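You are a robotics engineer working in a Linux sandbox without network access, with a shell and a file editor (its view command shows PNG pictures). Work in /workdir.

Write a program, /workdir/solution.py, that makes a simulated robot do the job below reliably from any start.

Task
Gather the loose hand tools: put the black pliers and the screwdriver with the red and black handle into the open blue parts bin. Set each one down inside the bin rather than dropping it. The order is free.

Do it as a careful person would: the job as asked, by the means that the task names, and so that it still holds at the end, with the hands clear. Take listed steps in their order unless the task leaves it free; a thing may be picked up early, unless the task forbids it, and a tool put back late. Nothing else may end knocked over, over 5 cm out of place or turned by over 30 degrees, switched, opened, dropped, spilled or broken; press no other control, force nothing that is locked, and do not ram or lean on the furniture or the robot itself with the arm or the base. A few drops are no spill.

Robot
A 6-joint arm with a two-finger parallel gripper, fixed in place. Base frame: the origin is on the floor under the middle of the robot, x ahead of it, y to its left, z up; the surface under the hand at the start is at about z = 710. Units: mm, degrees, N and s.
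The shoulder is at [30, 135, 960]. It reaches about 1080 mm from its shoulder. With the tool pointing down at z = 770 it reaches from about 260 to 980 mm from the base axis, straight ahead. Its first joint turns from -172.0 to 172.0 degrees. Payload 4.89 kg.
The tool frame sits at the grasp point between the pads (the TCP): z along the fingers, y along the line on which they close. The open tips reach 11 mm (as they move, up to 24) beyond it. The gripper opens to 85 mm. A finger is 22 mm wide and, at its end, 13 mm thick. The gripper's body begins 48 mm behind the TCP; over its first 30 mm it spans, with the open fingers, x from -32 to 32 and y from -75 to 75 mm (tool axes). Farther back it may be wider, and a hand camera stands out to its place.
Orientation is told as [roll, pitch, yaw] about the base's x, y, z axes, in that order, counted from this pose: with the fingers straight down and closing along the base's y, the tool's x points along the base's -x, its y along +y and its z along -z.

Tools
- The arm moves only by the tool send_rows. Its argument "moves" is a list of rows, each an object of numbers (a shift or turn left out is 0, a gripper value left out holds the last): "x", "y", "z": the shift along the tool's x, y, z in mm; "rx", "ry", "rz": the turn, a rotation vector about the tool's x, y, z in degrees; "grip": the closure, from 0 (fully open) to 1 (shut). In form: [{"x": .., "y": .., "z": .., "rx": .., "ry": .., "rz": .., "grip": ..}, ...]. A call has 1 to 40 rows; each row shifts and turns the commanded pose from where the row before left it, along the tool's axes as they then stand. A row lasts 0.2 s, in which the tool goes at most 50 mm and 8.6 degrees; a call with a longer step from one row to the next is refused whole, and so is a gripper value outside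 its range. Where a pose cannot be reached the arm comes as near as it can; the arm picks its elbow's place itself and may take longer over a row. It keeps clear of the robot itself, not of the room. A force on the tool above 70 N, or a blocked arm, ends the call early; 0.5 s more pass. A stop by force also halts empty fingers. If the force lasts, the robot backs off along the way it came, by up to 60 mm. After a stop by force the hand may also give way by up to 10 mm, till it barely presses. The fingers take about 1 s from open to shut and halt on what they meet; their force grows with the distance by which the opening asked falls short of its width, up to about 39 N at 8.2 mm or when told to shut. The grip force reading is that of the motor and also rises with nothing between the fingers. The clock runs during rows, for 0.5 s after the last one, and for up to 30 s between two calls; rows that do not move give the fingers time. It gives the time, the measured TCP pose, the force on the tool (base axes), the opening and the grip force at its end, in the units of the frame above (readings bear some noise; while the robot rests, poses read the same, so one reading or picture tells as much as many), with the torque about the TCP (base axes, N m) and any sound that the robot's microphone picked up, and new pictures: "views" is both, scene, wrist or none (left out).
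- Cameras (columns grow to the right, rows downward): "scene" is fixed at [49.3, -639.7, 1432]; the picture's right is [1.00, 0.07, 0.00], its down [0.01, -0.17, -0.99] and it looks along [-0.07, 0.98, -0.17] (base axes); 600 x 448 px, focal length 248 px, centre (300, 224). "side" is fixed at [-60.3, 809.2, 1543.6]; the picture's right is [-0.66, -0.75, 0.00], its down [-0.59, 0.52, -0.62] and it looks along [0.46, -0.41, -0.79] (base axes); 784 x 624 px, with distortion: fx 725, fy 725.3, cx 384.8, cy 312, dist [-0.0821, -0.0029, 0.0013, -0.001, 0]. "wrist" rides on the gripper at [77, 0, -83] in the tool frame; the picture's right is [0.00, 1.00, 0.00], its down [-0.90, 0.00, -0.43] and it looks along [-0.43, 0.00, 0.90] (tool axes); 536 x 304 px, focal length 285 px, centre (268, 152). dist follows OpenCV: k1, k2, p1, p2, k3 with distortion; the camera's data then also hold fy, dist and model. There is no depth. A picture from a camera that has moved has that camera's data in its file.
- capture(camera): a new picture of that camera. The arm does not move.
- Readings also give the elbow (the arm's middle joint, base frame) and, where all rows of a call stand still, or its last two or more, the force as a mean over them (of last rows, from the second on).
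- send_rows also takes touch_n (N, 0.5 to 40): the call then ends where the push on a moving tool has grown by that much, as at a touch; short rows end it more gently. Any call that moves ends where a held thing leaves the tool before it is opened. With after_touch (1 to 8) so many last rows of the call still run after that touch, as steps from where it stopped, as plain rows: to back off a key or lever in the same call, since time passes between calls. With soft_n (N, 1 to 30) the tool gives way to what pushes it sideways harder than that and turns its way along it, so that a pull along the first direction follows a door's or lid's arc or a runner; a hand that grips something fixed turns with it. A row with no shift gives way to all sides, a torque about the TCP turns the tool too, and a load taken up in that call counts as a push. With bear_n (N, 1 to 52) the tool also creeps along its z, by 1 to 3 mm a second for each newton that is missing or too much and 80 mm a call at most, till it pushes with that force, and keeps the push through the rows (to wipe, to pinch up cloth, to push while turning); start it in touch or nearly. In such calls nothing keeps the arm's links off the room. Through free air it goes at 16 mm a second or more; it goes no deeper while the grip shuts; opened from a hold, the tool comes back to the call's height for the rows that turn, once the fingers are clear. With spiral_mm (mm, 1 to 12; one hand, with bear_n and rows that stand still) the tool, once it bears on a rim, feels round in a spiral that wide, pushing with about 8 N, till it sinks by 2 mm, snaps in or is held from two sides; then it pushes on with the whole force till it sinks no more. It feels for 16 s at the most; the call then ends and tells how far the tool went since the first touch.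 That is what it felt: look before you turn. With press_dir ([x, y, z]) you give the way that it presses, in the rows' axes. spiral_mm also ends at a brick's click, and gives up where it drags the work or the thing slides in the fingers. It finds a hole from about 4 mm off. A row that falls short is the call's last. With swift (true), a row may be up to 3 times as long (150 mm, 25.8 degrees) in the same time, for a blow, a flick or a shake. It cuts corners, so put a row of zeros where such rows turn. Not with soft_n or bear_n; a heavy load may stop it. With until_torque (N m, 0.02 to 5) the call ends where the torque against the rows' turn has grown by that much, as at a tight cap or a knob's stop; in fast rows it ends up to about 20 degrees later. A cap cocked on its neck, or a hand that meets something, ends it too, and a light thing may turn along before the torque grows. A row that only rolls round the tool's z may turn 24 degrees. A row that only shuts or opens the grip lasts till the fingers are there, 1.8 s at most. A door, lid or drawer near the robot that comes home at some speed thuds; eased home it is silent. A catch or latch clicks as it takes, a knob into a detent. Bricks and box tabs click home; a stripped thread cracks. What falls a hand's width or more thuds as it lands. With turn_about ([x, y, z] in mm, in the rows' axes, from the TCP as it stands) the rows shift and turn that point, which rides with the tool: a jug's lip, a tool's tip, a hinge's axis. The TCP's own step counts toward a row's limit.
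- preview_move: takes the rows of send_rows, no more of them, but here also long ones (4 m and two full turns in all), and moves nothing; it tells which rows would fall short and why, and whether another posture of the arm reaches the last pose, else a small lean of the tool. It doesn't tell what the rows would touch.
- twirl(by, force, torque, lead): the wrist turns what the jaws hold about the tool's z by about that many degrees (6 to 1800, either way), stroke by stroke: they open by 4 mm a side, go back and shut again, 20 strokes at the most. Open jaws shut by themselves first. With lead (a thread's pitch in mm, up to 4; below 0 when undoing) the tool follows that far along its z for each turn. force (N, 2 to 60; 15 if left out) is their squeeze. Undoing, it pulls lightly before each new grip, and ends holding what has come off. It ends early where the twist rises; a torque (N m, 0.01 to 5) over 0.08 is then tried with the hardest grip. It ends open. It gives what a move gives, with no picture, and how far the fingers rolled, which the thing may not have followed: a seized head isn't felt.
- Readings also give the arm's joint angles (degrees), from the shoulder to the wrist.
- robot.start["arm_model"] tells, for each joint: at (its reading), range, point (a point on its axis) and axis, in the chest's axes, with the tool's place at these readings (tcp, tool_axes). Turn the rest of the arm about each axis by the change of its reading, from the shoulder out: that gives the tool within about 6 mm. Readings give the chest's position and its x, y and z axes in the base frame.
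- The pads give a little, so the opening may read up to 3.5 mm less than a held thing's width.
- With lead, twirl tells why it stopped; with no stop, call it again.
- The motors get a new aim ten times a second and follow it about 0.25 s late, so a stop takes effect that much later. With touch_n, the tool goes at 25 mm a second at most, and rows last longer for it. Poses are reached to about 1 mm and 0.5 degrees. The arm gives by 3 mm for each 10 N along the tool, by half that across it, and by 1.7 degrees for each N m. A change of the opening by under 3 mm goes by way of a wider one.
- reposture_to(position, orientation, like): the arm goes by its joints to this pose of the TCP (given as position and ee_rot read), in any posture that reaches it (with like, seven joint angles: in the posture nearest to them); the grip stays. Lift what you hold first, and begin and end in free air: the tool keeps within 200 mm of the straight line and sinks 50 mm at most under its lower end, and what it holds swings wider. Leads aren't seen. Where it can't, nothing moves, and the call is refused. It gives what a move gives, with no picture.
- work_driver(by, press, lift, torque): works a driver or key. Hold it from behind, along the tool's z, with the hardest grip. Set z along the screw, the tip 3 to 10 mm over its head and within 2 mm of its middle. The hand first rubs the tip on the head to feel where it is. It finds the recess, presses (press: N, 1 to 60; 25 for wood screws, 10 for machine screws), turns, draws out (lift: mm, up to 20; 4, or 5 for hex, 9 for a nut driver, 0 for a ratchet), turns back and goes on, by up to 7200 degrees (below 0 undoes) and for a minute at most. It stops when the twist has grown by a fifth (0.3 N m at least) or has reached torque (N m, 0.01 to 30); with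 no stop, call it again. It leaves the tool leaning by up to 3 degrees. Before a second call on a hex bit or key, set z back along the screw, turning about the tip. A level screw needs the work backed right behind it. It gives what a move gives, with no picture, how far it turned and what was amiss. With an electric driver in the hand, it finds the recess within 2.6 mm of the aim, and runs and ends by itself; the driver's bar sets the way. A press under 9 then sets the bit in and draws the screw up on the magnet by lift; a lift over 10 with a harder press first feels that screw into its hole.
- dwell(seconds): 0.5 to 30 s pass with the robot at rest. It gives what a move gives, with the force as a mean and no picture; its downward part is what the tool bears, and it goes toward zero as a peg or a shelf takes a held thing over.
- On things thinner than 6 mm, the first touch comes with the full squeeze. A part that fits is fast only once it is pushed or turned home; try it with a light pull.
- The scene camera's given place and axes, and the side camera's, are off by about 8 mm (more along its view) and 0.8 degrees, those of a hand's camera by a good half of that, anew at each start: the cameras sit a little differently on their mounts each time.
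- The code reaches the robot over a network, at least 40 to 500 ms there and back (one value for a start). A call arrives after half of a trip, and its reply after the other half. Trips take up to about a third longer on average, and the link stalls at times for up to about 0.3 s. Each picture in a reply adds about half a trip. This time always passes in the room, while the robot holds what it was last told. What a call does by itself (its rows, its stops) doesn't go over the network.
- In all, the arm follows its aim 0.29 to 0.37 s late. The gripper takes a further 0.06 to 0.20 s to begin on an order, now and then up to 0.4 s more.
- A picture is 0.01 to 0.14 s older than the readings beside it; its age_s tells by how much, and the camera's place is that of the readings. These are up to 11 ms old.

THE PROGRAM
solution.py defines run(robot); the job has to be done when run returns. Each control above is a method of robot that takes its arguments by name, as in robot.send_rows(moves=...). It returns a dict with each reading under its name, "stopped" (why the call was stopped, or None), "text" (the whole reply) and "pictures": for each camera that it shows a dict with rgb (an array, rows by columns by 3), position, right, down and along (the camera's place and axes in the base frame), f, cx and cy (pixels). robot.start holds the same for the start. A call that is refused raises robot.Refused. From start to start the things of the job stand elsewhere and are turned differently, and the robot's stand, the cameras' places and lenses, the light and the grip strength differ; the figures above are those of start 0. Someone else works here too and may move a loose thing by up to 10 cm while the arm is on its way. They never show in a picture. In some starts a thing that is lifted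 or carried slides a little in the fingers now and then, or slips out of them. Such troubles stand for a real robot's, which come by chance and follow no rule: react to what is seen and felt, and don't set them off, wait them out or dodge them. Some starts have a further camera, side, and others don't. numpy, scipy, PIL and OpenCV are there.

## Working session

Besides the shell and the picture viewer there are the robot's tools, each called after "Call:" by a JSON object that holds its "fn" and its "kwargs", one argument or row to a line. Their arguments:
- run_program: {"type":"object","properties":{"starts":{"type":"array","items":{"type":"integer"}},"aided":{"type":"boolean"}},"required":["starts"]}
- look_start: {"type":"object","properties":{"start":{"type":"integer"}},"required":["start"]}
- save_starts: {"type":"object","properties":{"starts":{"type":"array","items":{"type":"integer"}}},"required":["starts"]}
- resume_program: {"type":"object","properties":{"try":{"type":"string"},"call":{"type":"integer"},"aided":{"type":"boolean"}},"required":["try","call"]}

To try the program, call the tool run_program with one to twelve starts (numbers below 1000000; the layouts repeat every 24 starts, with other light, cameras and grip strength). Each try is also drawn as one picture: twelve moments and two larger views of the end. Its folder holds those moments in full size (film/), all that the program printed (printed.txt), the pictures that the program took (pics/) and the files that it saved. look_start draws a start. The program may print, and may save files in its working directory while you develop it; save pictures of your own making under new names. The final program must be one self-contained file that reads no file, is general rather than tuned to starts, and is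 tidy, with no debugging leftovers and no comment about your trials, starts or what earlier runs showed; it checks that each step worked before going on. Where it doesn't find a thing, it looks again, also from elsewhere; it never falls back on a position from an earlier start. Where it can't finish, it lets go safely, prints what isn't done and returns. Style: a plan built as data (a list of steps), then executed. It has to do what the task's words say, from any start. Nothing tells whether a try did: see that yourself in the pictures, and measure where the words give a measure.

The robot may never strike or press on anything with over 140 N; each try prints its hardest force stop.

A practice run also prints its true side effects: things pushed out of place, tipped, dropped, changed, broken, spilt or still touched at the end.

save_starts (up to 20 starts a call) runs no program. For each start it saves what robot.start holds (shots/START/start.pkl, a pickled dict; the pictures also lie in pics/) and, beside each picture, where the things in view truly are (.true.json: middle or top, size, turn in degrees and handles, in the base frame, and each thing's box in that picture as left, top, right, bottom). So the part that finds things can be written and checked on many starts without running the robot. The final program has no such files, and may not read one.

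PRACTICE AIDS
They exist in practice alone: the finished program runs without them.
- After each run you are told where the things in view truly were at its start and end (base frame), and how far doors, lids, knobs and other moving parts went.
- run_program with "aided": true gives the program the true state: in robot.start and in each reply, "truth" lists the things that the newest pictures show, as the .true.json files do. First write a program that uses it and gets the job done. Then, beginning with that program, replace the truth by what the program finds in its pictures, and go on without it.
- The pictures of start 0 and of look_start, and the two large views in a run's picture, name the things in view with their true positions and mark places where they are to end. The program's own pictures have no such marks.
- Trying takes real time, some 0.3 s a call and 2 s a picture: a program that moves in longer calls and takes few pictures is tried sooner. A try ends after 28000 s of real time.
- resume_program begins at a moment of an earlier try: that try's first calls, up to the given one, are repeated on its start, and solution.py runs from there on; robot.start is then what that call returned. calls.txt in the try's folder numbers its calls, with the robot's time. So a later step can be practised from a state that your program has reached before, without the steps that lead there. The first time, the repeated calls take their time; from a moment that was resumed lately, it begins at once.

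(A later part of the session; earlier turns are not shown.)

View /workdir/v/m.png

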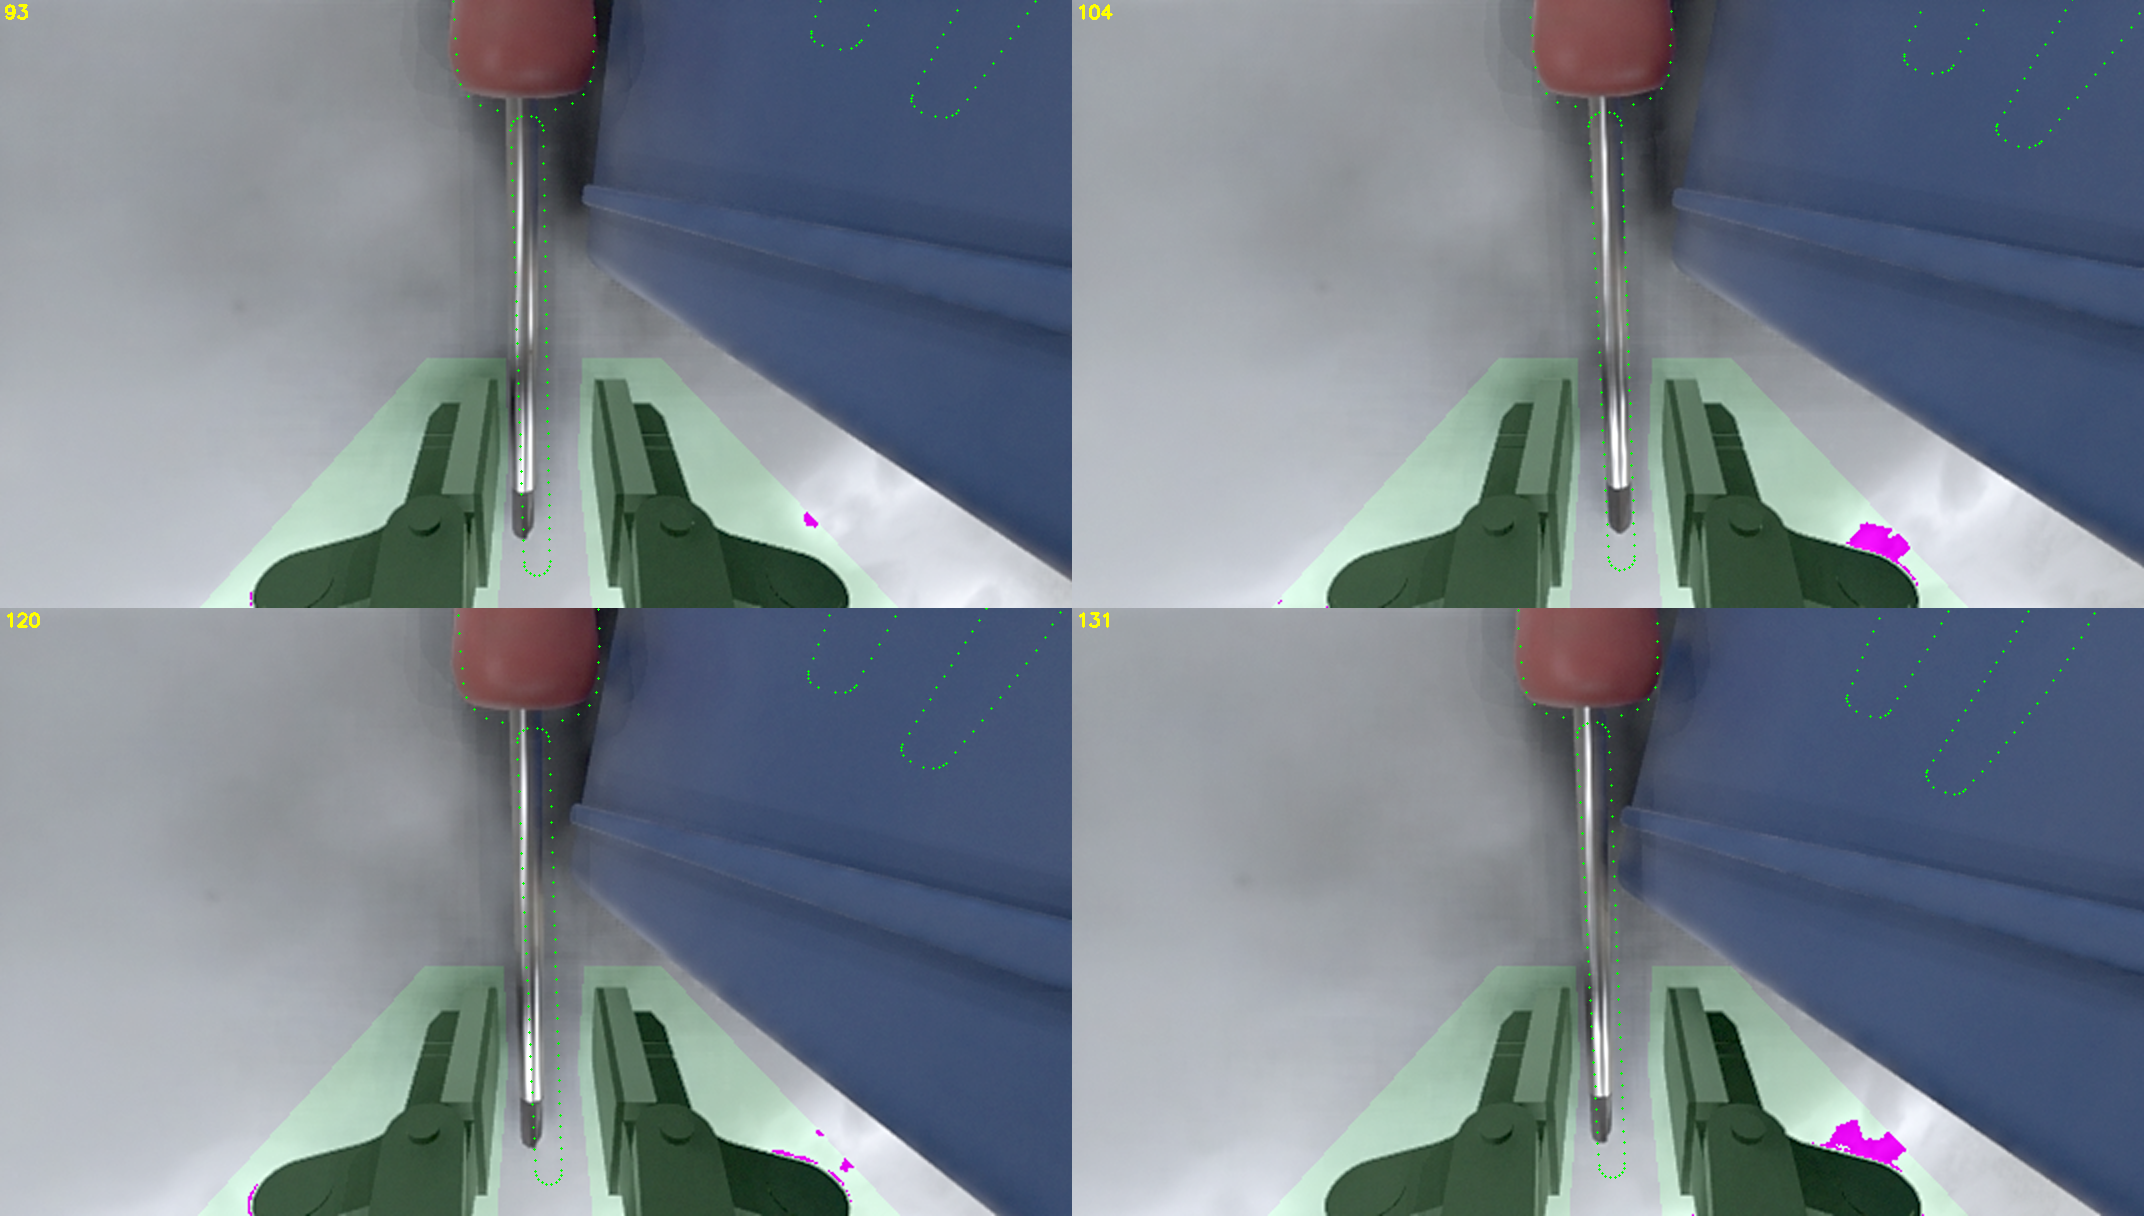

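```bash
cd /workdir && wc -l src/*.py && cat src/d_job.py
```

```text
  368 src/a_geometry.py
  276 src/b_vision.py
  210 src/c_planning.py
  444 src/d_job.py
   46 src/z_dev.py
 1344 total
# ------------------------------------------------------------------ motion

class Arm:
    """Moves the hand to poses in the base frame and keeps the newest readings."""

    STILL = [{"x": 0.0}] * 2  # rows in which the arm catches up with its aim

    def __init__(self, robot):
        self.robot = robot
        self.read(robot.start)
        self.aim = self.hand

    def read(self, reading):
        roll, pitch, yaw = reading["ee_rot"]
        self.hand = Frame(np.array(reading["position"], float), attitude(yaw, pitch, roll) @ FINGERS_DOWN)
        self.gap = reading["finger_gap"]
        self.picture = (reading.get("pictures") or {}).get("wrist")

    def send(self, rows, aim, **options):
        """Runs rows that lead to aim. Tells whether a touch that was asked for ended them."""
        try:
            reading = self.robot.send_rows(moves=rows, **options)
        except self.robot.Refused as refusal:
            raise Setback(f"a move was refused ({refusal})") from refusal
        self.read(reading)
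        stop = reading["stopped"]
        touched = bool(stop) and "as much as was asked" in stop
        error = self.hand.origin - aim.origin
        if (stop and not touched) or not self.hand.is_near(aim.shifted(touched * error[2] * UP), 5, 2):
            self.aim = self.hand
        else:
            self.aim = aim.shifted(error * (0.4, 0.4, 1 if touched else 0.4))
        if stop and "held thing left" in stop:
            raise Slip("it slipped out of the fingers")
        if stop and not touched:
            raise Setback(f"the move was stopped ({stop})")
        return touched

    def move(self, *goals, stride=40, gap=None, touch=None, look=False):
        """Goes through the goals. With touch (N) it ends where it meets something, and tells so."""
        poses = [self.aim]
        for goal in goals:
            poses += way_between(poses[-1], goal, stride)
        rows = [dict(zip(("x", "y", "z", "rx", "ry", "rz"), before.step_to(after).tolist()))
                for before, after in zip(poses, poses[1:])] + self.STILL
        if gap is not None:
            rows[0] = {**rows[0], "grip": 1 - gap / FULL_GAP}
        for first in range(0, len(rows), 40):
            options = {"touch_n": touch} if touch else {}
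            if look and first + 40 >= len(rows):
                options["views"] = "wrist"
            if self.send(rows[first:first + 40], poses[min(first + 40, len(poses) - 1)], **options):
                return True
        if not look and not self.hand.is_near(poses[-1], 15, 5):
            raise Setback("the hand did not get where it was sent")
        return False

    def feel_down(self, goal, beyond, force=3):
        """Goes down to the goal, slowly at the end and so far beyond it. Tells whether it touched."""
        return (self.move(goal.shifted(8 * UP), stride=5, touch=force)
                or self.move(goal.shifted(-beyond * UP), stride=1.5, touch=force))

    def set_gap(self, gap):
        self.send([{"grip": 1 - min(gap / FULL_GAP, 1)}], self.aim)


# --------------------------------------------------------------------- job

TOOLS = (PLIERS, SCREWDRIVER)
NOMINAL_TABLE = 710
ANY_TWIST = (0, 70, -70, 130, -150)
SEARCH_PLACES = [SHOULDER + radius * heading(azimuth) for radius in (420, 660, 900) for azimuth in (-45, 0, 45, 90)]
CALIBRATION_VIEWS = [  # distance, twists, tilt
    (280, (-150,), 17), (420, (-130,), -12), (270, (-70,), -14), (330, (0,), 12), (400, (70,), 0), (270, (140,), 17)]
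LOCATING_VIEWS = [(300, (0, -70, -150), 0), (300, (70, 130), 0)]
FROM_AFAR = (4, 4, 0.2, 0.1, 0.1, 4, 4)  # expected errors of a lying tool's pose, for fit_tool
FROM_CLOSE_BY = (4, 4, 1.5, 0.3, 0.7, 4, 4)
IN_THE_HAND = (4, 1.5, 2, 1, 2, 2, 2)


class Job:
    """The steps of the job, and what is known about the things so far."""

    def __init__(self, robot):
        self.arm = Arm(robot)
        self.mount = IDENTITY  # the wrist camera's true pose in its reported one
        self.calibrated = False
        self.table = NOMINAL_TABLE
        self.bin = None
        self.hints = {}  # where each tool was last known to be
        self.in_bin = {}  # the tools seen lying in the bin, in its frame
        self.fallen = set()  # the tools that have slipped out and not been set down since
        self.penalties = collections.defaultdict(float)  # for grip points that have failed
        self.sighting = None  # the tool to be taken next, and the view that showed it
        self.grasp = None
        self.held = None  # the tool in the hand, in tool axes
        self.taken_from = None

    def is_stowed(self, tool):
        return tool in self.in_bin and tool not in self.fallen

    # -- moving and looking

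    def rise(self, height):
        """Goes straight up, clear of the bin, and on to this height over the table."""
        hand = self.arm.aim
        levels = sorted({self.table + min(height, CARRY_HEIGHT), self.table + height})
        goals = [drawn_in(hand.at_height(level)) for level in levels if level > hand.origin[2] + 3]
        if goals:
            self.arm.move(*goals, stride=25)

    def travel(self, goal, **options):
        """Goes to a pose by way of the safe height."""
        self.rise(SAFE_HEIGHT)
        above = drawn_in(goal.at_height(max(goal.origin[2], self.table + SAFE_HEIGHT)))
        self.arm.move(above, goal, **options)

    def carry(self, goal, **options):
        """Goes to a pose so high that the held tool stays above the bin's rim on the way."""
        start = self.arm.aim
        lowest = min(self.held.through(hand).hull()[:, 2].min() for hand in (start, *way_between(start, goal, 30)))
        sag = self.table + RIM[2] + 15 - lowest
        detour = [drawn_in(hand.shifted((sag + 5) * UP)) for hand in (start, goal) if sag > 0]
        self.arm.move(*detour, goal, stride=30, **options)

    def view(self):
        """What the wrist camera shows now."""
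        if self.arm.picture is None:
            self.arm.move(look=True)
        return View(self.arm.picture, self.mount, self.arm.hand, self.arm.gap)

    def look_at(self, place, level, distance, twists=ANY_TWIST, tilt=0):
        """A view of a place so high over the table, or None if it is out of reach."""
        target = np.append(place[:2], self.table + level)
        goal = vantage(target, distance, twists, self.table + SAFE_HEIGHT, tilt)
        if goal is None:
            return None
        self.travel(goal, gap=None if self.held else FULL_GAP, look=True)
        view = self.view()
        if self.held:
            view.hide_tool(self.held.through(view.hand))
        return view

    def search(self, hint):
        """Views of the table: round the hint first, if there is one, then farther and farther off."""
        middle = self.arm.hand.origin if hint is None else hint
        wide = sorted(SEARCH_PLACES, key=lambda place: np.linalg.norm((place - middle)[:2]))
        looks = [] if hint is None else [(hint, 400, ANY_TWIST), (hint, 520, ANY_TWIST[::-1])]
        for place, distance, twists in looks + [(place, 560, twists) for twists in ((0,), (80,)) for place in wide]:
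            view = self.look_at(place, 0, distance, twists)
            if view is not None:
                yield view

    # -- the bin

    def find_bin(self):
        """Finds and measures the bin. The first time, its rim also calibrates the camera."""
        for view in self.search(None if self.bin is None else self.bin.origin):
            rough = spot_bin([view], self.table)
            if rough is None:
                continue
            views = [self.look_at(rough.origin, RIM[2], *way)
                     for way in (LOCATING_VIEWS if self.calibrated else CALIBRATION_VIEWS)]
            views = [view for view in views if view is not None]
            rough = spot_bin(views, self.table) if len(views) > 1 else None
            if rough is None:
                continue
            frame, mount, support = fit_bin(views, rough, self.mount, calibrate=not self.calibrated)
            if support > 0.75:
                self.bin, self.mount, self.table, self.calibrated = frame, mount, frame.origin[2], True
                return
            raise Setback("the views of the bin do not agree")
        raise Setback("the bin is not to be seen")

    def follow_bin(self, view):
        """Measures the bin anew if the view shows enough of its rim. Tells whether it is still about where it was."""
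        frame, _, support = fit_bin([view], self.bin, self.mount)
        overlap = bin_overlap([view], slack=150)
        if support > (0.8 if frame.is_near(self.bin, 4, 2) else 0.55) and overlap(frame) > 0.8:
            self.bin = frame
        return overlap(self.bin) > 0.85

    # -- the tools

    def identify(self, view, tool, least_merit):
        """The tool's pose in a view, or None."""
        if view.shows(view.project(self.bin.origin[None])).all() and not self.follow_bin(view):
            self.find_bin()
        best, found = least_merit, None
        for rough, score in spot_tool(view, tool, self.bin):
            if score > least_merit - 0.1:
                pose, support = fit_tool(view, rough, FROM_AFAR)
                if (score + support) / 2 > best:
                    best, found = (score + support) / 2, pose
        return found

    def find_tool(self, tool):
        """Finds a tool, on the table or in the bin, and measures it from straight above."""
        self.in_bin.pop(tool, None)
        for view in self.search(self.hints.get(tool)):
            pose = self.identify(view, tool, 0.44)
            if pose is None:
                continue
            place = self.bin.origin if over_bin(self.bin.into(pose.frame.origin)) else pose.frame.origin
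            if np.linalg.norm(view.camera.into(place) - (0, -60, 400)) > 50:
                view = self.look_at(place, 0, 400)
            pose = view and self.identify(view, tool, 0.56)
            if pose is not None:
                self.sighting, self.hints[tool] = (pose, view), place
                if lies_in_bin(pose.through(self.bin.inverse())):
                    self.in_bin[tool] = pose.through(self.bin.inverse())
                return
        raise Setback("it is not to be seen")

    def look_again(self, pose, tolerance):
        """Measures a lying tool from close above, and checks that it has stayed put."""
        again, support = fit_tool(self.view(), pose, FROM_CLOSE_BY)
        if support < 0.5 or np.linalg.norm(pose.frame.step_to(again.frame)[[0, 1, 5]]) > tolerance:
            raise Setback("it is no longer where it was seen")
        return again

    def blame(self, reason):
        """Gives up this attempt, and makes its grip point a worse choice for the next."""
        self.penalties[self.grasp.grip.point] += 3
        raise Setback(reason)

    def choose_grasp(self, tool):
        """Chooses how to take the tool. Where a wall of the bin leaves the fingers no room, it is rolled off first."""
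        for _ in range(5):
            pose, view = self.sighting
            self.grasp = best_grasp(pose, view, self.bin, self.penalties)
            if self.grasp is not None:
                return
            stroke = best_stroke(pose, self.bin)
            if stroke is None:
                break
            start, shift = stroke
            self.travel(start.at_height(self.table + CARRY_HEIGHT), gap=1)
            if self.arm.feel_down(start, 8) and self.arm.hand.origin[2] < start.origin[2] + 15:
                pressed = self.arm.aim.shifted(-2 * UP)
                self.arm.move(pressed, pressed.shifted(shift), stride=3)
            self.find_tool(tool)
        raise Setback("the hand has no way to take it")

    def reach_for(self, tool):
        """Sets the open fingers round the tool, at a height that they find by feeling for the ground."""
        (pose, _), grasp = self.sighting, self.grasp
        hover = (2 * tool.axis_height + 15) * UP
        tips_over_ground = grasp.hand.out(fingertips(grasp.grip.opening))[:, 2].min() + tool.axis_height

        goal = pose.frame * grasp.hand
        self.travel(goal.at_height(self.table + CARRY_HEIGHT), gap=grasp.grip.opening)
        if self.arm.move(goal.shifted(hover), stride=5, touch=3, look=True):
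            self.blame("something is in the hand's way")
        pose = self.look_again(pose, 12)

        goal = Frame(pose.frame.out(grasp.hand.origin), attitude(pose.frame.yaw) @ grasp.hand.axes)
        self.arm.move(goal.shifted(hover), stride=5)
        if self.arm.feel_down(goal.shifted(-tips_over_ground * UP), 6):
            height = self.arm.hand.origin[2] + max(tips_over_ground, 1)
            if height > goal.origin[2] + tool.axis_height / 2 + 3:
                self.blame("the fingers did not come down beside it")
            goal = goal.at_height(height)
        self.arm.move(goal, stride=3, look=True)
        self.look_again(pose, 6)

    def pick_up(self, tool):
        """Closes the fingers on the tool and lifts it clear of the bin."""
        grip = self.grasp.grip
        self.arm.set_gap(0)
        if abs(self.arm.gap - grip.width) > min(7, 0.7 * grip.width):
            self.arm.set_gap(grip.opening)
            self.blame("the fingers did not close on it")
        self.held, hand = self.grasp.held, self.arm.aim
        self.in_bin.pop(tool, None)
        outline = hand.out(np.concatenate([self.held.hull(), hand_hull(grip.width)]))
        self.taken_from = hand.shifted(self.bin.axes @ shift_off_walls(self.bin.into(outline)))
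        self.arm.move(self.taken_from.shifted(12 * UP), self.taken_from.at_height(self.table + CARRY_HEIGHT),
                      stride=15, look=True)
        self.measure_held(self.view())

    def is_holding(self):
        return self.held is not None and self.arm.gap > 0.3 * self.grasp.grip.width

    def measure_held(self, view):
        """Finds how the tool now lies in the fingers; it may have slid, or swung about the pinch."""
        if not self.is_holding():
            raise Slip("it slipped out of the fingers")
        pinch, fits = np.append(self.grasp.grip.point, 0), []
        for pitch in (0, 12, -12, 25, -25, 40, -40):
            swung = self.grasp.held.frame * Frame(pinch, attitude(0, pitch)) * IDENTITY.shifted(-pinch)
            pose, support = fit_tool(view, replace(self.held, frame=view.hand * swung), IN_THE_HAND, pinch)
            fits.append((support - 0.003 * abs(pitch), pose))
            if support > 0.75:
                break
        merit, pose = max(fits, key=lambda fit: fit[0])
        if merit < 0.35:
            self.blame("it does not lie in the fingers as it should")
        self.held = pose.through(view.hand.inverse())

    def choose_placement(self):
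        waiting = [tool for tool in TOOLS[TOOLS.index(self.held.tool) + 1:] if tool not in self.in_bin]
        later = [placements(ToolPose(tool, hand_on(tool, grip).inverse()), grip.width, self.bin)
                 for tool in waiting for grip in tool.grips[:2]]
        choice = best_placement(placements(self.held, self.arm.gap, self.bin), self.bin.inverse() * self.arm.hand,
                                self.in_bin.values(), later)
        if choice is None:
            self.blame("it does not fit into the bin as it is held")
        return choice

    def line_up(self):
        """Carries the tool over the bin, looks at both, and gives the hand's pose at the floor."""
        checked = False
        for _ in range(6):
            goal = self.bin * self.choose_placement().hand
            entry = goal.at_height(self.table + CARRY_HEIGHT)
            if checked and self.arm.hand.is_near(entry, 30, 30):
                self.arm.move(entry, stride=10)
                return goal
            self.carry(entry, look=True)
            view = self.view()
            self.measure_held(view)
            view.hide_tool(self.held.through(view.hand))
            checked = self.follow_bin(view)
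            if not checked:
                self.find_bin()
        raise Setback("the hand could not be lined up with the bin")

    def rests_in_bin(self):
        """Whether the held tool is down between the bin's walls, with blue floor round it."""
        view = self.view()
        self.measure_held(view)
        pose = self.held.through(view.hand)
        view.hide_tool(pose)
        grid = np.array([(x, y, 0) for x in range(-80, 81, 5) for y in range(-40, 41, 5)])
        beside = view.project(pose.frame.out(grid))
        blue = view.sample(view.blueness, beside[view.shows(beside)]) > BLUE
        return lies_in_bin(pose.through(self.bin.inverse())) and blue.sum() > 0.4 * len(blue)

    def set_down(self, tool):
        """Lowers the held tool into the bin until it rests there, and lets go."""
        for _ in range(4):
            goal = self.line_up()
            touched = self.arm.feel_down(goal, 25)
            if touched and self.arm.hand.origin[2] < goal.origin[2] + 17 and self.rests_in_bin():
                self.hints[tool] = self.bin.origin
                self.fallen.discard(tool)
                self.let_go()
                return
            self.find_bin()
        raise Setback("it did not come to rest on the bin's floor")

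    def let_go(self):
        self.arm.set_gap(self.arm.gap + RELEASE)
        self.held = None
        self.rise(SAFE_HEIGHT)

    def put_back(self, on_anything):
        """Lays the held tool down where it was taken or, if something is in the way there, farther from the bin.

        With on_anything it stays on whatever it comes to rest on.
        """
        away = heading(direction_of(self.taken_from.origin - self.bin.origin))
        for distance in (0, 30, 60):
            place = self.taken_from.shifted(distance * away)
            self.carry(place.at_height(self.table + CARRY_HEIGHT))
            self.arm.feel_down(place, 10, force=8)
            if on_anything or self.arm.hand.origin[2] < place.origin[2] + 20:
                self.hints[self.held.tool] = place.origin
                self.let_go()
                return
            self.rise(CARRY_HEIGHT)

    def recover(self):
        """Frees the hand after a setback and takes it up, clear of the things."""
        for last_chance in (False, False, True):
            if self.held and not self.is_holding():
                self.fallen.add(self.held.tool)
                self.penalties[self.grasp.grip.point] += 0.5
                self.hints[self.held.tool], self.held = self.arm.hand.origin, None
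            try:
                self.rise(CARRY_HEIGHT)
                if self.held is None:
                    return
                self.put_back(on_anything=last_chance)
            except Setback as setback:
                print(f"While freeing the hand: {setback}.")


# -------------------------------------------------------------------- plan

PATIENCE = 16  # the weight of the setbacks after which a stage is given up


@dataclass(frozen=True)
class Stage:
    """Steps that are run in order, and begun again after a setback, until the goal holds."""

    goal: str
    holds: object
    steps: list


def build_plan(job):
    def stow(tool, goal):
        steps = [job.find_tool, job.choose_grasp, job.reach_for, job.pick_up, job.set_down, job.find_tool]
        return Stage(goal, lambda: job.is_stowed(tool), [functools.partial(step, tool) for step in steps])

    return [
        Stage("find the bin", lambda: job.bin is not None, [job.find_bin]),
        stow(PLIERS, "put the pair of pliers into the bin"),
        stow(SCREWDRIVER, "put the screwdriver into the bin"),
        stow(PLIERS, "see that the pair of pliers is still in the bin"),
    ]


def carry_out(stage, job):
    patience = PATIENCE
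    while patience > 0:
        try:
            for step in stage.steps:
                step()
                if stage.holds():
                    return True
            raise Setback("it is not where it was put")
        except Setback as setback:
            print(f"Trying to {stage.goal}: {setback}.")
            patience -= setback.weight
            job.recover()
    return False


def run(robot):
    job = Job(robot)
    for stage in build_plan(job):
        if (not carry_out(stage, job) and job.bin is None) or job.held:
            break
    for tool in TOOLS:
        if job.is_stowed(tool):
            print(f"Done: {tool.name} set down in the bin.")
        elif tool in job.in_bin:
            print(f"Not done: {tool.name} fell into the bin and could not be taken up again to be set down.")
        else:
            print(f"Not done: {tool.name} not in the bin.")
```

```bash
cd /workdir && cat src/c_planning.py && cat src/a_geometry.py
```

```text
# ---------------------------------------------------------------- planning

SAFE_HEIGHT = 300  # of the TCP over the table, on the way between places
CARRY_HEIGHT = 178  # of the TCP over the table, at which a held tool clears the rim
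RELEASE = 7  # by how much the fingers open to let go
WALL_MARGIN = np.array([6.0, 4.5])  # wanted room to the bin's end and side walls
SIGHT_TILT = 17  # of the line from the camera to what it looks at, against the fingers


def drawn_in(hand):
    """The hand pose, pulled toward the robot as far as the arm's length asks."""
    inward = -heading(azimuth_of(hand.origin))
    for pull in range(0, 300, 5):
        if posture(hand.shifted(pull * inward))[1] <= ARM_STRETCH[1]:
            return hand.shifted(pull * inward)
    return hand


def vantage(target, distance, twists, lowest, tilt=0):
    """A hand pose that shows the target from above, or None if the arm reaches none.

    The hand is turned against the arm by one of the twists. The line of sight
    is tilted as asked, and beyond that only as far as the arm's length needs.
    """
    azimuth = azimuth_of(target)
    for swing, twist in itertools.product(range(0, 50, 5), twists):
        sight = turn(-swing * heading(azimuth + 90)) @ attitude(azimuth + twist, -tilt)
        axes, back = sight @ attitude(0, SIGHT_TILT) @ FINGERS_DOWN, sight @ UP
        hand = Frame(target + distance * back - axes @ CAMERA_IN_HAND, axes)
        hand = hand.shifted(back * max(lowest - hand.origin[2], 0) / back[2])
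        if can_reach(hand):
            return hand
    return None


def way_between(start, goal, stride):
    """Poses from start to goal, on an arc round the robot, that keep the last joint in its range."""
    def coordinates(hand):
        offset, fingers = hand.origin - SHOULDER, hand.axes[:, 2]
        lean = np.degrees(np.cross(-UP, fingers) / np.sinc(math.acos(min(-fingers[2], 1)) / np.pi))
        yaw = direction_of(-turn(-lean) @ hand.axes[:, 0])
        return np.array([math.hypot(*offset[:2]), direction_of(offset), offset[2], yaw, *lean[:2]])

    first = coordinates(start)
    change = coordinates(goal) - first
    bearing_change, _, roll_change = np.subtract(posture(goal), posture(start))
    change[3] = bearing_change - roll_change + wrap(change[3] - bearing_change + roll_change)
    length = math.hypot(change[0], (first[0] + max(change[0], 0)) * math.radians(change[1]), change[2])
    count = max(math.ceil(length / stride), math.ceil((abs(change[3]) + math.hypot(*change[4:])) / 8), 1)
    return [Frame(SHOULDER + radius * heading(azimuth) + z * UP, turn([*lean, 0]) @ attitude(yaw) @ FINGERS_DOWN)
            for radius, azimuth, z, yaw, *lean in np.linspace(first, first + change, count + 1)[1:]]


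def hand_on(tool, grip, pitch=0, roll=0):
    """The hand's pose in the frame of a lying tool, with the shut fingertips just above the table."""
    axes = attitude(grip.skew, pitch, roll) @ FINGERS_DOWN
    lowest = (fingertips(grip.width) @ axes.T)[:, 2].min()
    depth = (tool.tip_clearance - tool.axis_height - lowest) / axes[2, 2]
    return Frame(np.append(grip.point, 0) + depth * axes[:, 2], axes)


def clutter_under(view, hand, gap):
    """The share of the ground under and just round the open fingers that looks unlike the ground near by."""
    pads = np.array([(x, side * (gap / 2 + y), 0) for x in range(-16, 17, 4) for y in range(1, 20, 3)
                     for side in (1, -1)])
    surround = np.array([(x, y, 0) for x in range(-60, 61, 8) for y in range(-60, 61, 8)])
    level = Frame(hand.out(tip_reach(gap) * UP), attitude(hand.yaw))
    under, around = (view.project(level.out(points)) for points in (pads, surround))
    darker = view.sample(view.brightness, under) < 0.5 * np.median(view.sample(view.brightness, around))
    tinted = np.abs(view.sample(view.blueness, under) - np.median(view.sample(view.blueness, around))) > 0.13
    return np.mean((darker | tinted) & view.shows(under))


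@dataclass(frozen=True, eq=False)
class Grasp:
    """A way to take a lying tool."""

    grip: Grip
    hand: Frame  # in the tool's frame
    held: ToolPose  # in tool axes, once the fingers have shut and turned the tool into line
    cost: float


def grasps(pose, penalties):
    """All ways to set the fingers round a lying tool, the plainest first."""
    tool, found = pose.tool, []
    for listed, pitch, roll in itertools.product(tool.grips, range(-30, 31, 5), range(-30, 31, 5)):
        straddles = listed.point[1] == 0
        lever = listed.width + FINGER_THICKNESS - min(tool.axis_height, listed.width / 2)
        pad_rise = lever * math.sin(math.radians(abs(roll)))
        if tool.tip_clearance + pad_rise > tool.axis_height - 2 or (pose.spread > 3 and not straddles):
            continue
        hand = hand_on(tool, listed, pitch, roll)
        held = ToolPose(tool, hand.inverse())
        about_grip = IDENTITY.shifted(np.append(listed.point, 0))
        for twist in (0, 12, -12, 24, -24) if straddles else (0,):
            wider = straddles * 0.8 * max(pose.spread, 0) + 0.6 * abs(twist)
            grip = replace(listed, opening=min(listed.opening + wider, FULL_GAP))
            cost = grip.cost + penalties[grip.point] + 0.15 * abs(pitch) + 0.4 * abs(roll) + 0.5 * abs(twist)
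            twisted = about_grip.nudged([0, 0, 0, 0, 0, twist]) * about_grip.inverse() * hand
            found.append(Grasp(grip, twisted, held, cost))
    return sorted(found, key=lambda grasp: grasp.cost)


def best_grasp(pose, view, bin_frame, penalties):
    """The best way to take a lying tool from which it can be set down in the bin, or None."""
    @functools.cache
    def leads_into_bin(held, gap):
        return any(placements(held, gap, bin_frame))

    view.hide_tool(pose)
    best = None
    for grasp in grasps(pose, penalties):
        if best is not None and grasp.cost >= best.cost:
            break
        hand, opening = pose.frame * grasp.hand, grasp.grip.opening
        clearance = clearance_from_bin(bin_frame.into(hand.out(hand_hull(opening))))
        if clearance > 1.5 and can_reach(hand) and can_reach(hand.at_height(bin_frame.origin[2] + CARRY_HEIGHT)):
            cost = grasp.cost + 40 * clutter_under(view, hand, opening) + 30 / clearance
            if (best is None or cost < best.cost) and leads_into_bin(grasp.held, grasp.grip.width):
                best = replace(grasp, cost=cost)
    return best


def best_stroke(pose, bin_frame):
    """A stroke of the shut fingertips that rolls a tool off a wall of the bin: their first pose and shift, or None."""
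    def room(points):
        return clearance_from_bin(bin_frame.into(np.atleast_2d(points)))

    centre, across = pose.frame.out(pose.tool.stoutest), heading(pose.frame.yaw + 90)
    if room(centre) > 60:
        return None
    way = max((across, -across), key=lambda side: room(centre + 10 * side))
    for lead, lean, yaw in itertools.product((7, 3, -1), range(0, 26, 5), (180, 0, 150, -150, 30, -30)):
        tilt = turn(lean * np.cross(UP, way))
        start = Frame(centre + tilt @ ((pose.tool.axis_height + tip_reach(0)) * UP - lead * way),
                      tilt @ attitude(direction_of(way) + yaw) @ FINGERS_DOWN)
        shift = (lead + 8) * (way + tilt @ way)  # the tool rolls along the ground and along the fingertips
        if all(can_reach(hand) and room(hand.out(hand_hull(0))) > 2.5 for hand in (start, start.shifted(shift))):
            return start, shift
    return None


@dataclass(frozen=True, eq=False)
class Placement:
    """A way to set a held tool down: the hand at first touch and the tool, in the bin's frame."""

    hand: Frame
    pose: ToolPose
    gap: float
    cost: float


def floor_taken(pose, hand=None, gap=0):
    """The cells of the bin's floor that a tool covers, and the fingers if given."""
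    centres, radii = pose.balls()
    if hand is not None:
        tips = [(x, side * (gap + RELEASE + FINGER_THICKNESS) / 2, tip_reach(gap)) for x in (-6, 6) for side in (1, -1)]
        centres, radii = np.concatenate([centres, hand.out(np.array(tips))]), np.append(radii, [7] * 4)
    return draw_discs(centres, radii + 1, (38, 24)).ravel()


def placements(held, gap, bin_frame):
    """The ways to set down a tool that is held as given, in tool axes."""
    hull = hand_hull(gap + RELEASE)
    entry_level = bin_frame.origin[2] + CARRY_HEIGHT
    for end, skew, pitch, roll in itertools.product((0, 180), range(-20, 21, 5), range(-14, 15, 7), range(-15, 16, 5)):
        pose = replace(held, frame=Frame(np.zeros(3), attitude(end + skew, pitch, roll)))
        hand, body = pose.frame * held.frame.inverse(), pose.hull()
        height = FLOOR[2] - min(body[:, 2].min(), hand.out(fingertips(gap))[:, 2].min())
        outline = np.concatenate([body + (0, 4, 0), body - (0, 4, 0), hand.out(hull)])
        least, most = room_inside(outline + height * UP)
        margin = np.minimum((most - least) / 2, WALL_MARGIN)
        if margin.min() < 1:
            continue
        fall = max(height - FLOOR[2] - held.tool.axis_height, 0)
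        cost = fall + 0.1 * (abs(pitch) + abs(roll)) + 3 * (WALL_MARGIN - margin).sum()
        spots = (np.unique(np.linspace(low, high, 3).round()) for low, high in zip(least + margin, most - margin))
        for x, y in itertools.product(*spots):
            shift = IDENTITY.shifted(np.array([x, y, height]))
            goal = bin_frame * shift * hand
            if can_reach(goal) and can_reach(goal.at_height(entry_level)):
                yield Placement(shift * hand, pose.through(shift), gap, cost)


def best_placement(options, hand, stowed, later):
    """The option that keeps clear of the stowed tools and leaves room for the next one, or None.

    later holds the next tool's placements for each way in which it may come to be held.
    """
    def cheapest(choices):
        return heapq.nsmallest(1200, choices, key=lambda choice: choice.cost)

    def with_fingers(choices):
        return np.array([floor_taken(choice.pose, choice.hand, choice.gap) for choice in choices])

    options = cheapest(options)
    if not options:
        return None
    crowding = CELL ** 2 / 40
    costs = np.array([option.cost + 0.01 * np.linalg.norm(hand.step_to(option.hand)[3:]) for option in options])
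    for pose in stowed:
        costs += crowding * with_fingers(options) @ floor_taken(pose)
    taken = np.array([floor_taken(option.pose) for option in options])
    for choices in filter(None, map(cheapest, later)):
        shared = taken @ with_fingers(choices).T
        costs += (crowding * shared + [choice.cost for choice in choices]).min(axis=1) / len(later)
    return options[int(costs.argmin())]


"""Gather the pliers and the screwdriver into the blue parts bin.

The wrist camera finds the bin, is calibrated on the bin's rim, and then finds
each tool. The tool is taken off the table, measured in the hand, lowered into
the bin until it touches, let go and looked at once more. Units are mm,
degrees and N.
"""
import collections
import functools
import heapq
import itertools
import math
from dataclasses import dataclass, replace

import cv2
import numpy as np
from scipy import fft
from scipy.ndimage import binary_fill_holes, gaussian_filter1d, map_coordinates
from scipy.optimize import least_squares
from scipy.spatial.transform import Rotation


class Setback(Exception):
    """A step did not work; its stage may be tried again."""

    weight = 2  # how much of a stage's patience it uses up


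class Slip(Setback):
    """The held tool has left the fingers."""

    weight = 1


# ---------------------------------------------------------------- geometry

UP = np.array([0.0, 0.0, 1.0])
FINGERS_DOWN = np.diag([-1.0, 1.0, -1.0])


def heading(angle):
    return np.array([math.cos(math.radians(angle)), math.sin(math.radians(angle)), 0.0])


def direction_of(vector):
    return math.degrees(math.atan2(vector[1], vector[0]))


def wrap(angle):
    return (angle + 180) % 360 - 180


def unit(vectors):
    return vectors / np.linalg.norm(vectors, axis=-1, keepdims=True)


def turn(vector):
    return Rotation.from_rotvec(vector, degrees=True).as_matrix()


def attitude(yaw, pitch=0.0, roll=0.0):
    return Rotation.from_euler("xyz", [roll, pitch, yaw], degrees=True).as_matrix()


@dataclass(frozen=True, eq=False)
class Frame:
    """A pose: an origin, and three axes as the columns of a matrix."""

    origin: np.ndarray
    axes: np.ndarray

    def out(self, points):
        return self.origin + points @ self.axes.T

    def into(self, points):
        return (points - self.origin) @ self.axes

    def __mul__(self, other):
        return Frame(self.out(other.origin), self.axes @ other.axes)

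    def inverse(self):
        return Frame(self.into(np.zeros(3)), self.axes.T)

    def shifted(self, shift):
        return Frame(self.origin + shift, self.axes)

    def at_height(self, z):
        return self.shifted((z - self.origin[2]) * UP)

    def nudged(self, change):
        """Shifted by change[:3] and turned by change[3:6], in its own axes."""
        return self * Frame(np.asarray(change[:3], float), turn(change[3:6]))

    def step_to(self, other):
        """The change for which nudged gives the other frame."""
        step = self.inverse() * other
        return np.concatenate([step.origin, Rotation.from_matrix(step.axes).as_rotvec(degrees=True)])

    def is_near(self, other, distance, angle):
        step = self.step_to(other)
        return np.linalg.norm(step[:3]) <= distance and np.linalg.norm(step[3:]) <= angle

    @property
    def yaw(self):
        return direction_of(self.axes[:, 0])


IDENTITY = Frame(np.zeros(3), np.eye(3))


# ------------------------------------------------------------ arm and hand

SHOULDER = np.array([60.0, 0.0, 960.0])  # where the first two joint axes meet
WRIST_OFFSET = 134  # of the wrist, sideways from the plane of the arm
WRIST_LINK = 100
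HAND_LENGTH = 242
ARM_STRETCH = (230, 807)
WRIST_ROLL_LIMIT = 169
FULL_GAP = 85
FINGER_THICKNESS = 13
CAMERA_IN_HAND = np.array([77.0, 0.0, -83.0])


def azimuth_of(position):
    return direction_of(position - SHOULDER)


def posture(hand):
    """The arm's bearing, its stretch and the last joint's angle for a hand pose."""
    side_axis, fingers = hand.axes[:, 0], hand.axes[:, 2]
    wrist = hand.origin - HAND_LENGTH * fingers - SHOULDER
    radius = max(math.hypot(wrist[0], wrist[1]), WRIST_OFFSET)
    bearing = direction_of(wrist) - math.degrees(math.asin(WRIST_OFFSET / radius))
    left = heading(bearing + 90)
    link = unit(np.cross(left, fingers))
    stretch = np.linalg.norm(wrist - WRIST_OFFSET * left + WRIST_LINK * link)
    roll = math.degrees(math.atan2(-link @ hand.axes[:, 1], link @ side_axis))
    return bearing, stretch, roll


def can_reach(hand):
    _, stretch, roll = posture(hand)
    return ARM_STRETCH[0] <= stretch <= ARM_STRETCH[1] and abs(roll) <= WRIST_ROLL_LIMIT


def tip_reach(gap):
    """How far beyond the TCP the fingers end; they swing on parallel links."""
    return math.sqrt(57.5 ** 2 - (gap / 2 - 5.5) ** 2) - 33


def fingertips(gap):
    half = gap / 2 + FINGER_THICKNESS
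    return np.array([(x, y, tip_reach(gap)) for x in (-11, 11) for y in (-half, half)])


@functools.cache
def hand_hull(gap):
    """Points round the fingers, the gripper's body and the camera, in tool axes."""
    sections = [  # z, least x, most x, half width
        (tip_reach(gap), -11, 11, gap / 2 + FINGER_THICKNESS),
        (-38, -14, 14, gap / 2 + 32),
        (-55, -32, 32, 38),
        (-70, -10, 10, 62 + gap / 16),
        (-74, -43, 98, 23),
        (-95, -54, 107, 28),
        (-130, -54, 107, 45),
    ]
    points = []
    for z, back, front, half in sections:
        points += [(x, y, z) for x in np.linspace(back, front, 7) for y in (-half, half)]
        points += [(x, y, z) for x in (back, front) for y in np.linspace(-half, half, 7)[1:-1]]
    return np.array(points)


# --------------------------------------------------------------------- bin
# The bin's frame lies on the table under its middle; x points to its low front.

RIM = np.array([117.1, 74.9, 123.6])  # half length, half width, height
FLOOR = np.array([110.5, 68.0, 4.0])  # inner half length, half width, height
WALL_SLOPE = 4 / 125
FRONT_HEIGHT = 66.5
LEDGE_EDGE, LEDGE_HEIGHT = 104, 112  # a ledge juts out from the back wall


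def bin_walls():
    """The floor and the four walls, as quadrilaterals."""
    def corner(along, across, height):
        inset = (RIM[2] - height) * 0.04
        return along * (RIM[0] - inset), across * (RIM[1] - inset), height

    ring = [(1, 1), (-1, 1), (-1, -1), (1, -1)]
    tops = [RIM[2], RIM[2], RIM[2], FRONT_HEIGHT]
    walls = [[corner(*a, 0), corner(*b, 0), corner(*b, top), corner(*a, top)]
             for a, b, top in zip(ring, ring[1:] + ring[:1], tops)]
    return np.array(walls + [[corner(*a, 0) for a in ring]])


def bin_rim():
    """Points on the walls' upper outer edges, each with its edge's tangent and outward normal."""
    length, width, height = RIM
    edges = [((10 - length, width, height), (length - 10, width, height)),
             ((length - 10, -width, height), (10 - length, -width, height)),
             ((-length, 10 - width, height), (-length, width - 10, height)),
             ((length, width - 14, FRONT_HEIGHT), (length, 14 - width, FRONT_HEIGHT))]
    points = np.concatenate([np.linspace(a, b, 25) for a, b in edges])
    tangents = np.repeat([unit(np.subtract(b, a)) for a, b in edges], 25, axis=0)
    return points, tangents, np.cross(UP, tangents)


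BIN_WALLS = bin_walls()
RIM_POINTS, RIM_TANGENTS, RIM_NORMALS = bin_rim()


def over_bin(points, margin=0):
    """Which points, given in the bin's frame, are within its footprint."""
    return (np.abs(points[..., :2]) < RIM[:2] + margin).all(axis=-1)


def room_inside(points):
    """The least and the most (x, y) shift at which points can come straight down into the bin."""
    along, across, height = points[points[:, 2] < RIM[2] + 8].T
    side = FLOOR[1] + WALL_SLOPE * height
    end = FLOOR[0] + WALL_SLOPE * height
    back = np.where(height < LEDGE_HEIGHT + 3, LEDGE_EDGE, end)
    front = np.where(height < FRONT_HEIGHT + 8, end, np.inf)
    return (np.array([np.max(-back - along), np.max(-side - across)]),
            np.array([np.min(front - along), np.min(side - across)]))


def clearance_from_bin(points):
    """How far points that come straight down stay from the bin's walls, all inside or all outside."""
    least, most = room_inside(points)
    low = points[points[:, 2] < RIM[2] + 12]
    outside = (np.abs(low[:, :2]) - RIM[:2]).max(axis=1).min()
    return max(outside, min(-least.max(), most.min()))


def shift_off_walls(points):
    """The level shift after which points can go straight up without catching on the bin."""
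    if over_bin(points.mean(axis=0)):
        least, most = room_inside(points)
        margin = np.minimum((most - least) / 2, 4)
        return np.append(np.clip(0, least + margin, most - margin), 0)
    beyond = np.abs(points[:, :2]) - RIM[:2]
    nearest = beyond.max(axis=1).argmin()
    axis = beyond[nearest].argmax()
    return max(12 - beyond[nearest, axis], 0) * np.sign(points[nearest, axis]) * np.eye(3)[axis]


# ------------------------------------------------------------------- tools
# A tool's frame lies in the middle of its axis; x points to its working end.

@dataclass(frozen=True)
class Grip:
    """A way to hold a tool."""

    point: tuple  # x, y in the tool's frame
    skew: float  # of the hand against the tool; at 0 the camera is over the handle's end
    width: float
    opening: float  # of the fingers as they come down
    cost: float


@dataclass(frozen=True)
class Limb:
    """A rod of round section, given by (x, y, radius) from end to end."""

    sections: list
    rounding: float  # the radius of the edge at its ends
    side: int = 0  # limbs of the sides 1 and -1 swing apart about the tool's pivot


class Tool:
    """A tool's shape, kept as points from which its outline is drawn for any view."""

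    def __init__(self, name, axis_height, tip_clearance, stoutest, limbs, grips, red=(), shiny=(), pivot=0.0,
                 spreads=(0,)):
        self.name, self.axis_height, self.tip_clearance = name, axis_height, tip_clearance
        self.stoutest, self.pivot = np.array([stoutest, 0, 0]), np.array([pivot, 0, 0])
        self.grips, self.spreads = grips, spreads
        rows = []
        for limb in limbs:
            sections = np.array(limb.sections, float)
            first, last = sections[[0, -1], 0]
            along = np.linspace(first + limb.rounding, last - limb.rounding, int((last - first) / 3))
            across, radius = (np.interp(along, sections[:, 0], sections[:, k]) for k in (1, 2))
            course, taper = np.arctan(np.gradient(across, along)), np.arctan(-np.gradient(radius, along))
            ball = np.minimum(radius, np.minimum(along - first, last - along))
            for k, section in enumerate(zip(along, across, radius, ball, course)):
                angles = [taper[k], np.pi - taper[k]]
                if k in (0, len(along) - 1):
                    angles += list(np.radians([20, 40, 60, 80, 100, 120, 140, 160]) * (1 if k else -1))
                rows += [(*section, limb.rounding, limb.side, angle, angle == taper[k]) for angle in angles]
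        along, across, self.radii, ball, self.course, self.rounding, self.side, self.angle, once = np.array(rows).T
        self.centres = np.column_stack([along, across, np.zeros_like(along)])
        self.once = once > 0  # a section has several outline points; this marks one of them
        self.ball_radii = ball[self.once]
        self.is_red = np.array([any(a <= x <= b for a, b in red) for x in along[self.once]])
        self.is_shiny = np.array([any(a <= x <= b for a, b in shiny) for x in along])

    def spread_by(self, spread):
        """The section's centre and the limb's tangent for each outline point."""
        swing = -self.side * math.radians(spread) / 2
        x, y, z = (self.centres - self.pivot).T
        cos, sin = np.cos(swing), np.sin(swing)
        centres = self.pivot + np.column_stack([cos * x - sin * y, sin * x + cos * y, z])
        return centres, np.column_stack([np.cos(self.course + swing), np.sin(self.course + swing), z])


@dataclass(frozen=True, eq=False)
class ToolPose:
    """Where a tool is, in some frame, and how far it is spread."""

    tool: Tool
    frame: Frame
    spread: float = 0.0

    def through(self, frame):
        return replace(self, frame=frame * self.frame)

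    def balls(self):
        """The centres and radii of balls that fill the tool."""
        return self.frame.out(self.tool.spread_by(self.spread)[0][self.tool.once]), self.tool.ball_radii

    def outline(self, eye):
        """Points on the outline as seen from eye, and their outward normals."""
        tool = self.tool
        centres, tangents = tool.spread_by(self.spread)
        rays, tangents = self.frame.out(centres) - eye, tangents @ self.frame.axes.T
        sideways = unit(np.cross(tangents, rays))
        outward = np.cos(tool.angle)[:, None] * sideways + np.sin(tool.angle)[:, None] * np.cross(unit(rays), sideways)
        radial = unit(outward - (outward * tangents).sum(axis=1, keepdims=True) * tangents)
        reach = tool.rounding[:, None] * outward + (tool.radii - tool.rounding)[:, None] * radial
        perspective = 1 + 0.5 * tool.radii ** 2 / (rays ** 2).sum(axis=1)
        return eye + rays + perspective[:, None] * reach, outward

    def hull(self):
        centres, radii = self.balls()
        extents = np.column_stack([radii, radii, np.minimum(radii, self.tool.axis_height)])
        return np.concatenate([centres + extents * way for way in (*np.eye(3), *-np.eye(3))])


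PLIERS_HANDLE = [(-86, 15.9, 4.9), (-70, 17.6, 6.1), (-55, 19.1, 6.7), (-40, 19.4, 6.7), (-25, 18.6, 6.6),
                 (-10, 17.0, 6.3), (5, 14.4, 6.4), (25, 9.2, 7.4)]
PLIERS = Tool(
    "pliers", axis_height=7, tip_clearance=1.3, stoutest=35, pivot=44.3, spreads=(0, 9, 18, 27),
    limbs=[Limb(PLIERS_HANDLE, 1.5, 1), Limb([(x, -y, radius) for x, y, radius in PLIERS_HANDLE], 1.5, -1),
           Limb([(31, 0, 10.0), (44, 0, 12.9), (56, 0, 12.3), (68, 0, 9.7), (86, 0, 4.3)], 3)],
    grips=[Grip((-14, 17.4), -6, 13, 20, 0), Grip((-14, -17.4), 6, 13, 20, 0),
           Grip((-14, 17.4), 174, 13, 20, 1), Grip((-14, -17.4), -174, 13, 20, 1),
           Grip((-4, 0), 0, 47, 58, 3), Grip((-4, 0), 180, 47, 58, 4)])
SCREWDRIVER = Tool(
    "screwdriver", axis_height=15.5, tip_clearance=3.5, stoutest=-58, red=[(-102, -86), (-20, 1)], shiny=[(1, 87)],
    limbs=[Limb([(-101.2, 0, 15.6), (-86, 0, 16.5), (-70, 0, 16.4), (-50, 0, 16.1), (-35, 0, 14.4), (-23, 0, 11.8),
                 (-14, 0, 12.3), (0.8, 0, 12.0)], 7),
           Limb([(2, 0, 3.0), (102, 0, 3.0)], 2.5)],
    grips=[Grip((-48, 0), 180, 32, 48, 0), Grip((-48, 0), 0, 32, 48, 4),
           Grip((-32, 0), 180, 29, 46, 5), Grip((-64, 0), 180, 33, 48, 6),
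           Grip((-32, 0), 0, 29, 46, 8), Grip((-64, 0), 0, 33, 48, 9),
           Grip((17, 0), 0, 6, 17, 11), Grip((45, 0), 0, 6, 19, 16), Grip((70, 0), 0, 6, 21, 21)])


def lies_in_bin(pose):
    """Whether a tool, given in the bin's frame, lies low down between the walls."""
    centres, _ = pose.balls()
    return bool(over_bin(centres).all() and centres[:, 2].max() < FRONT_HEIGHT)
```

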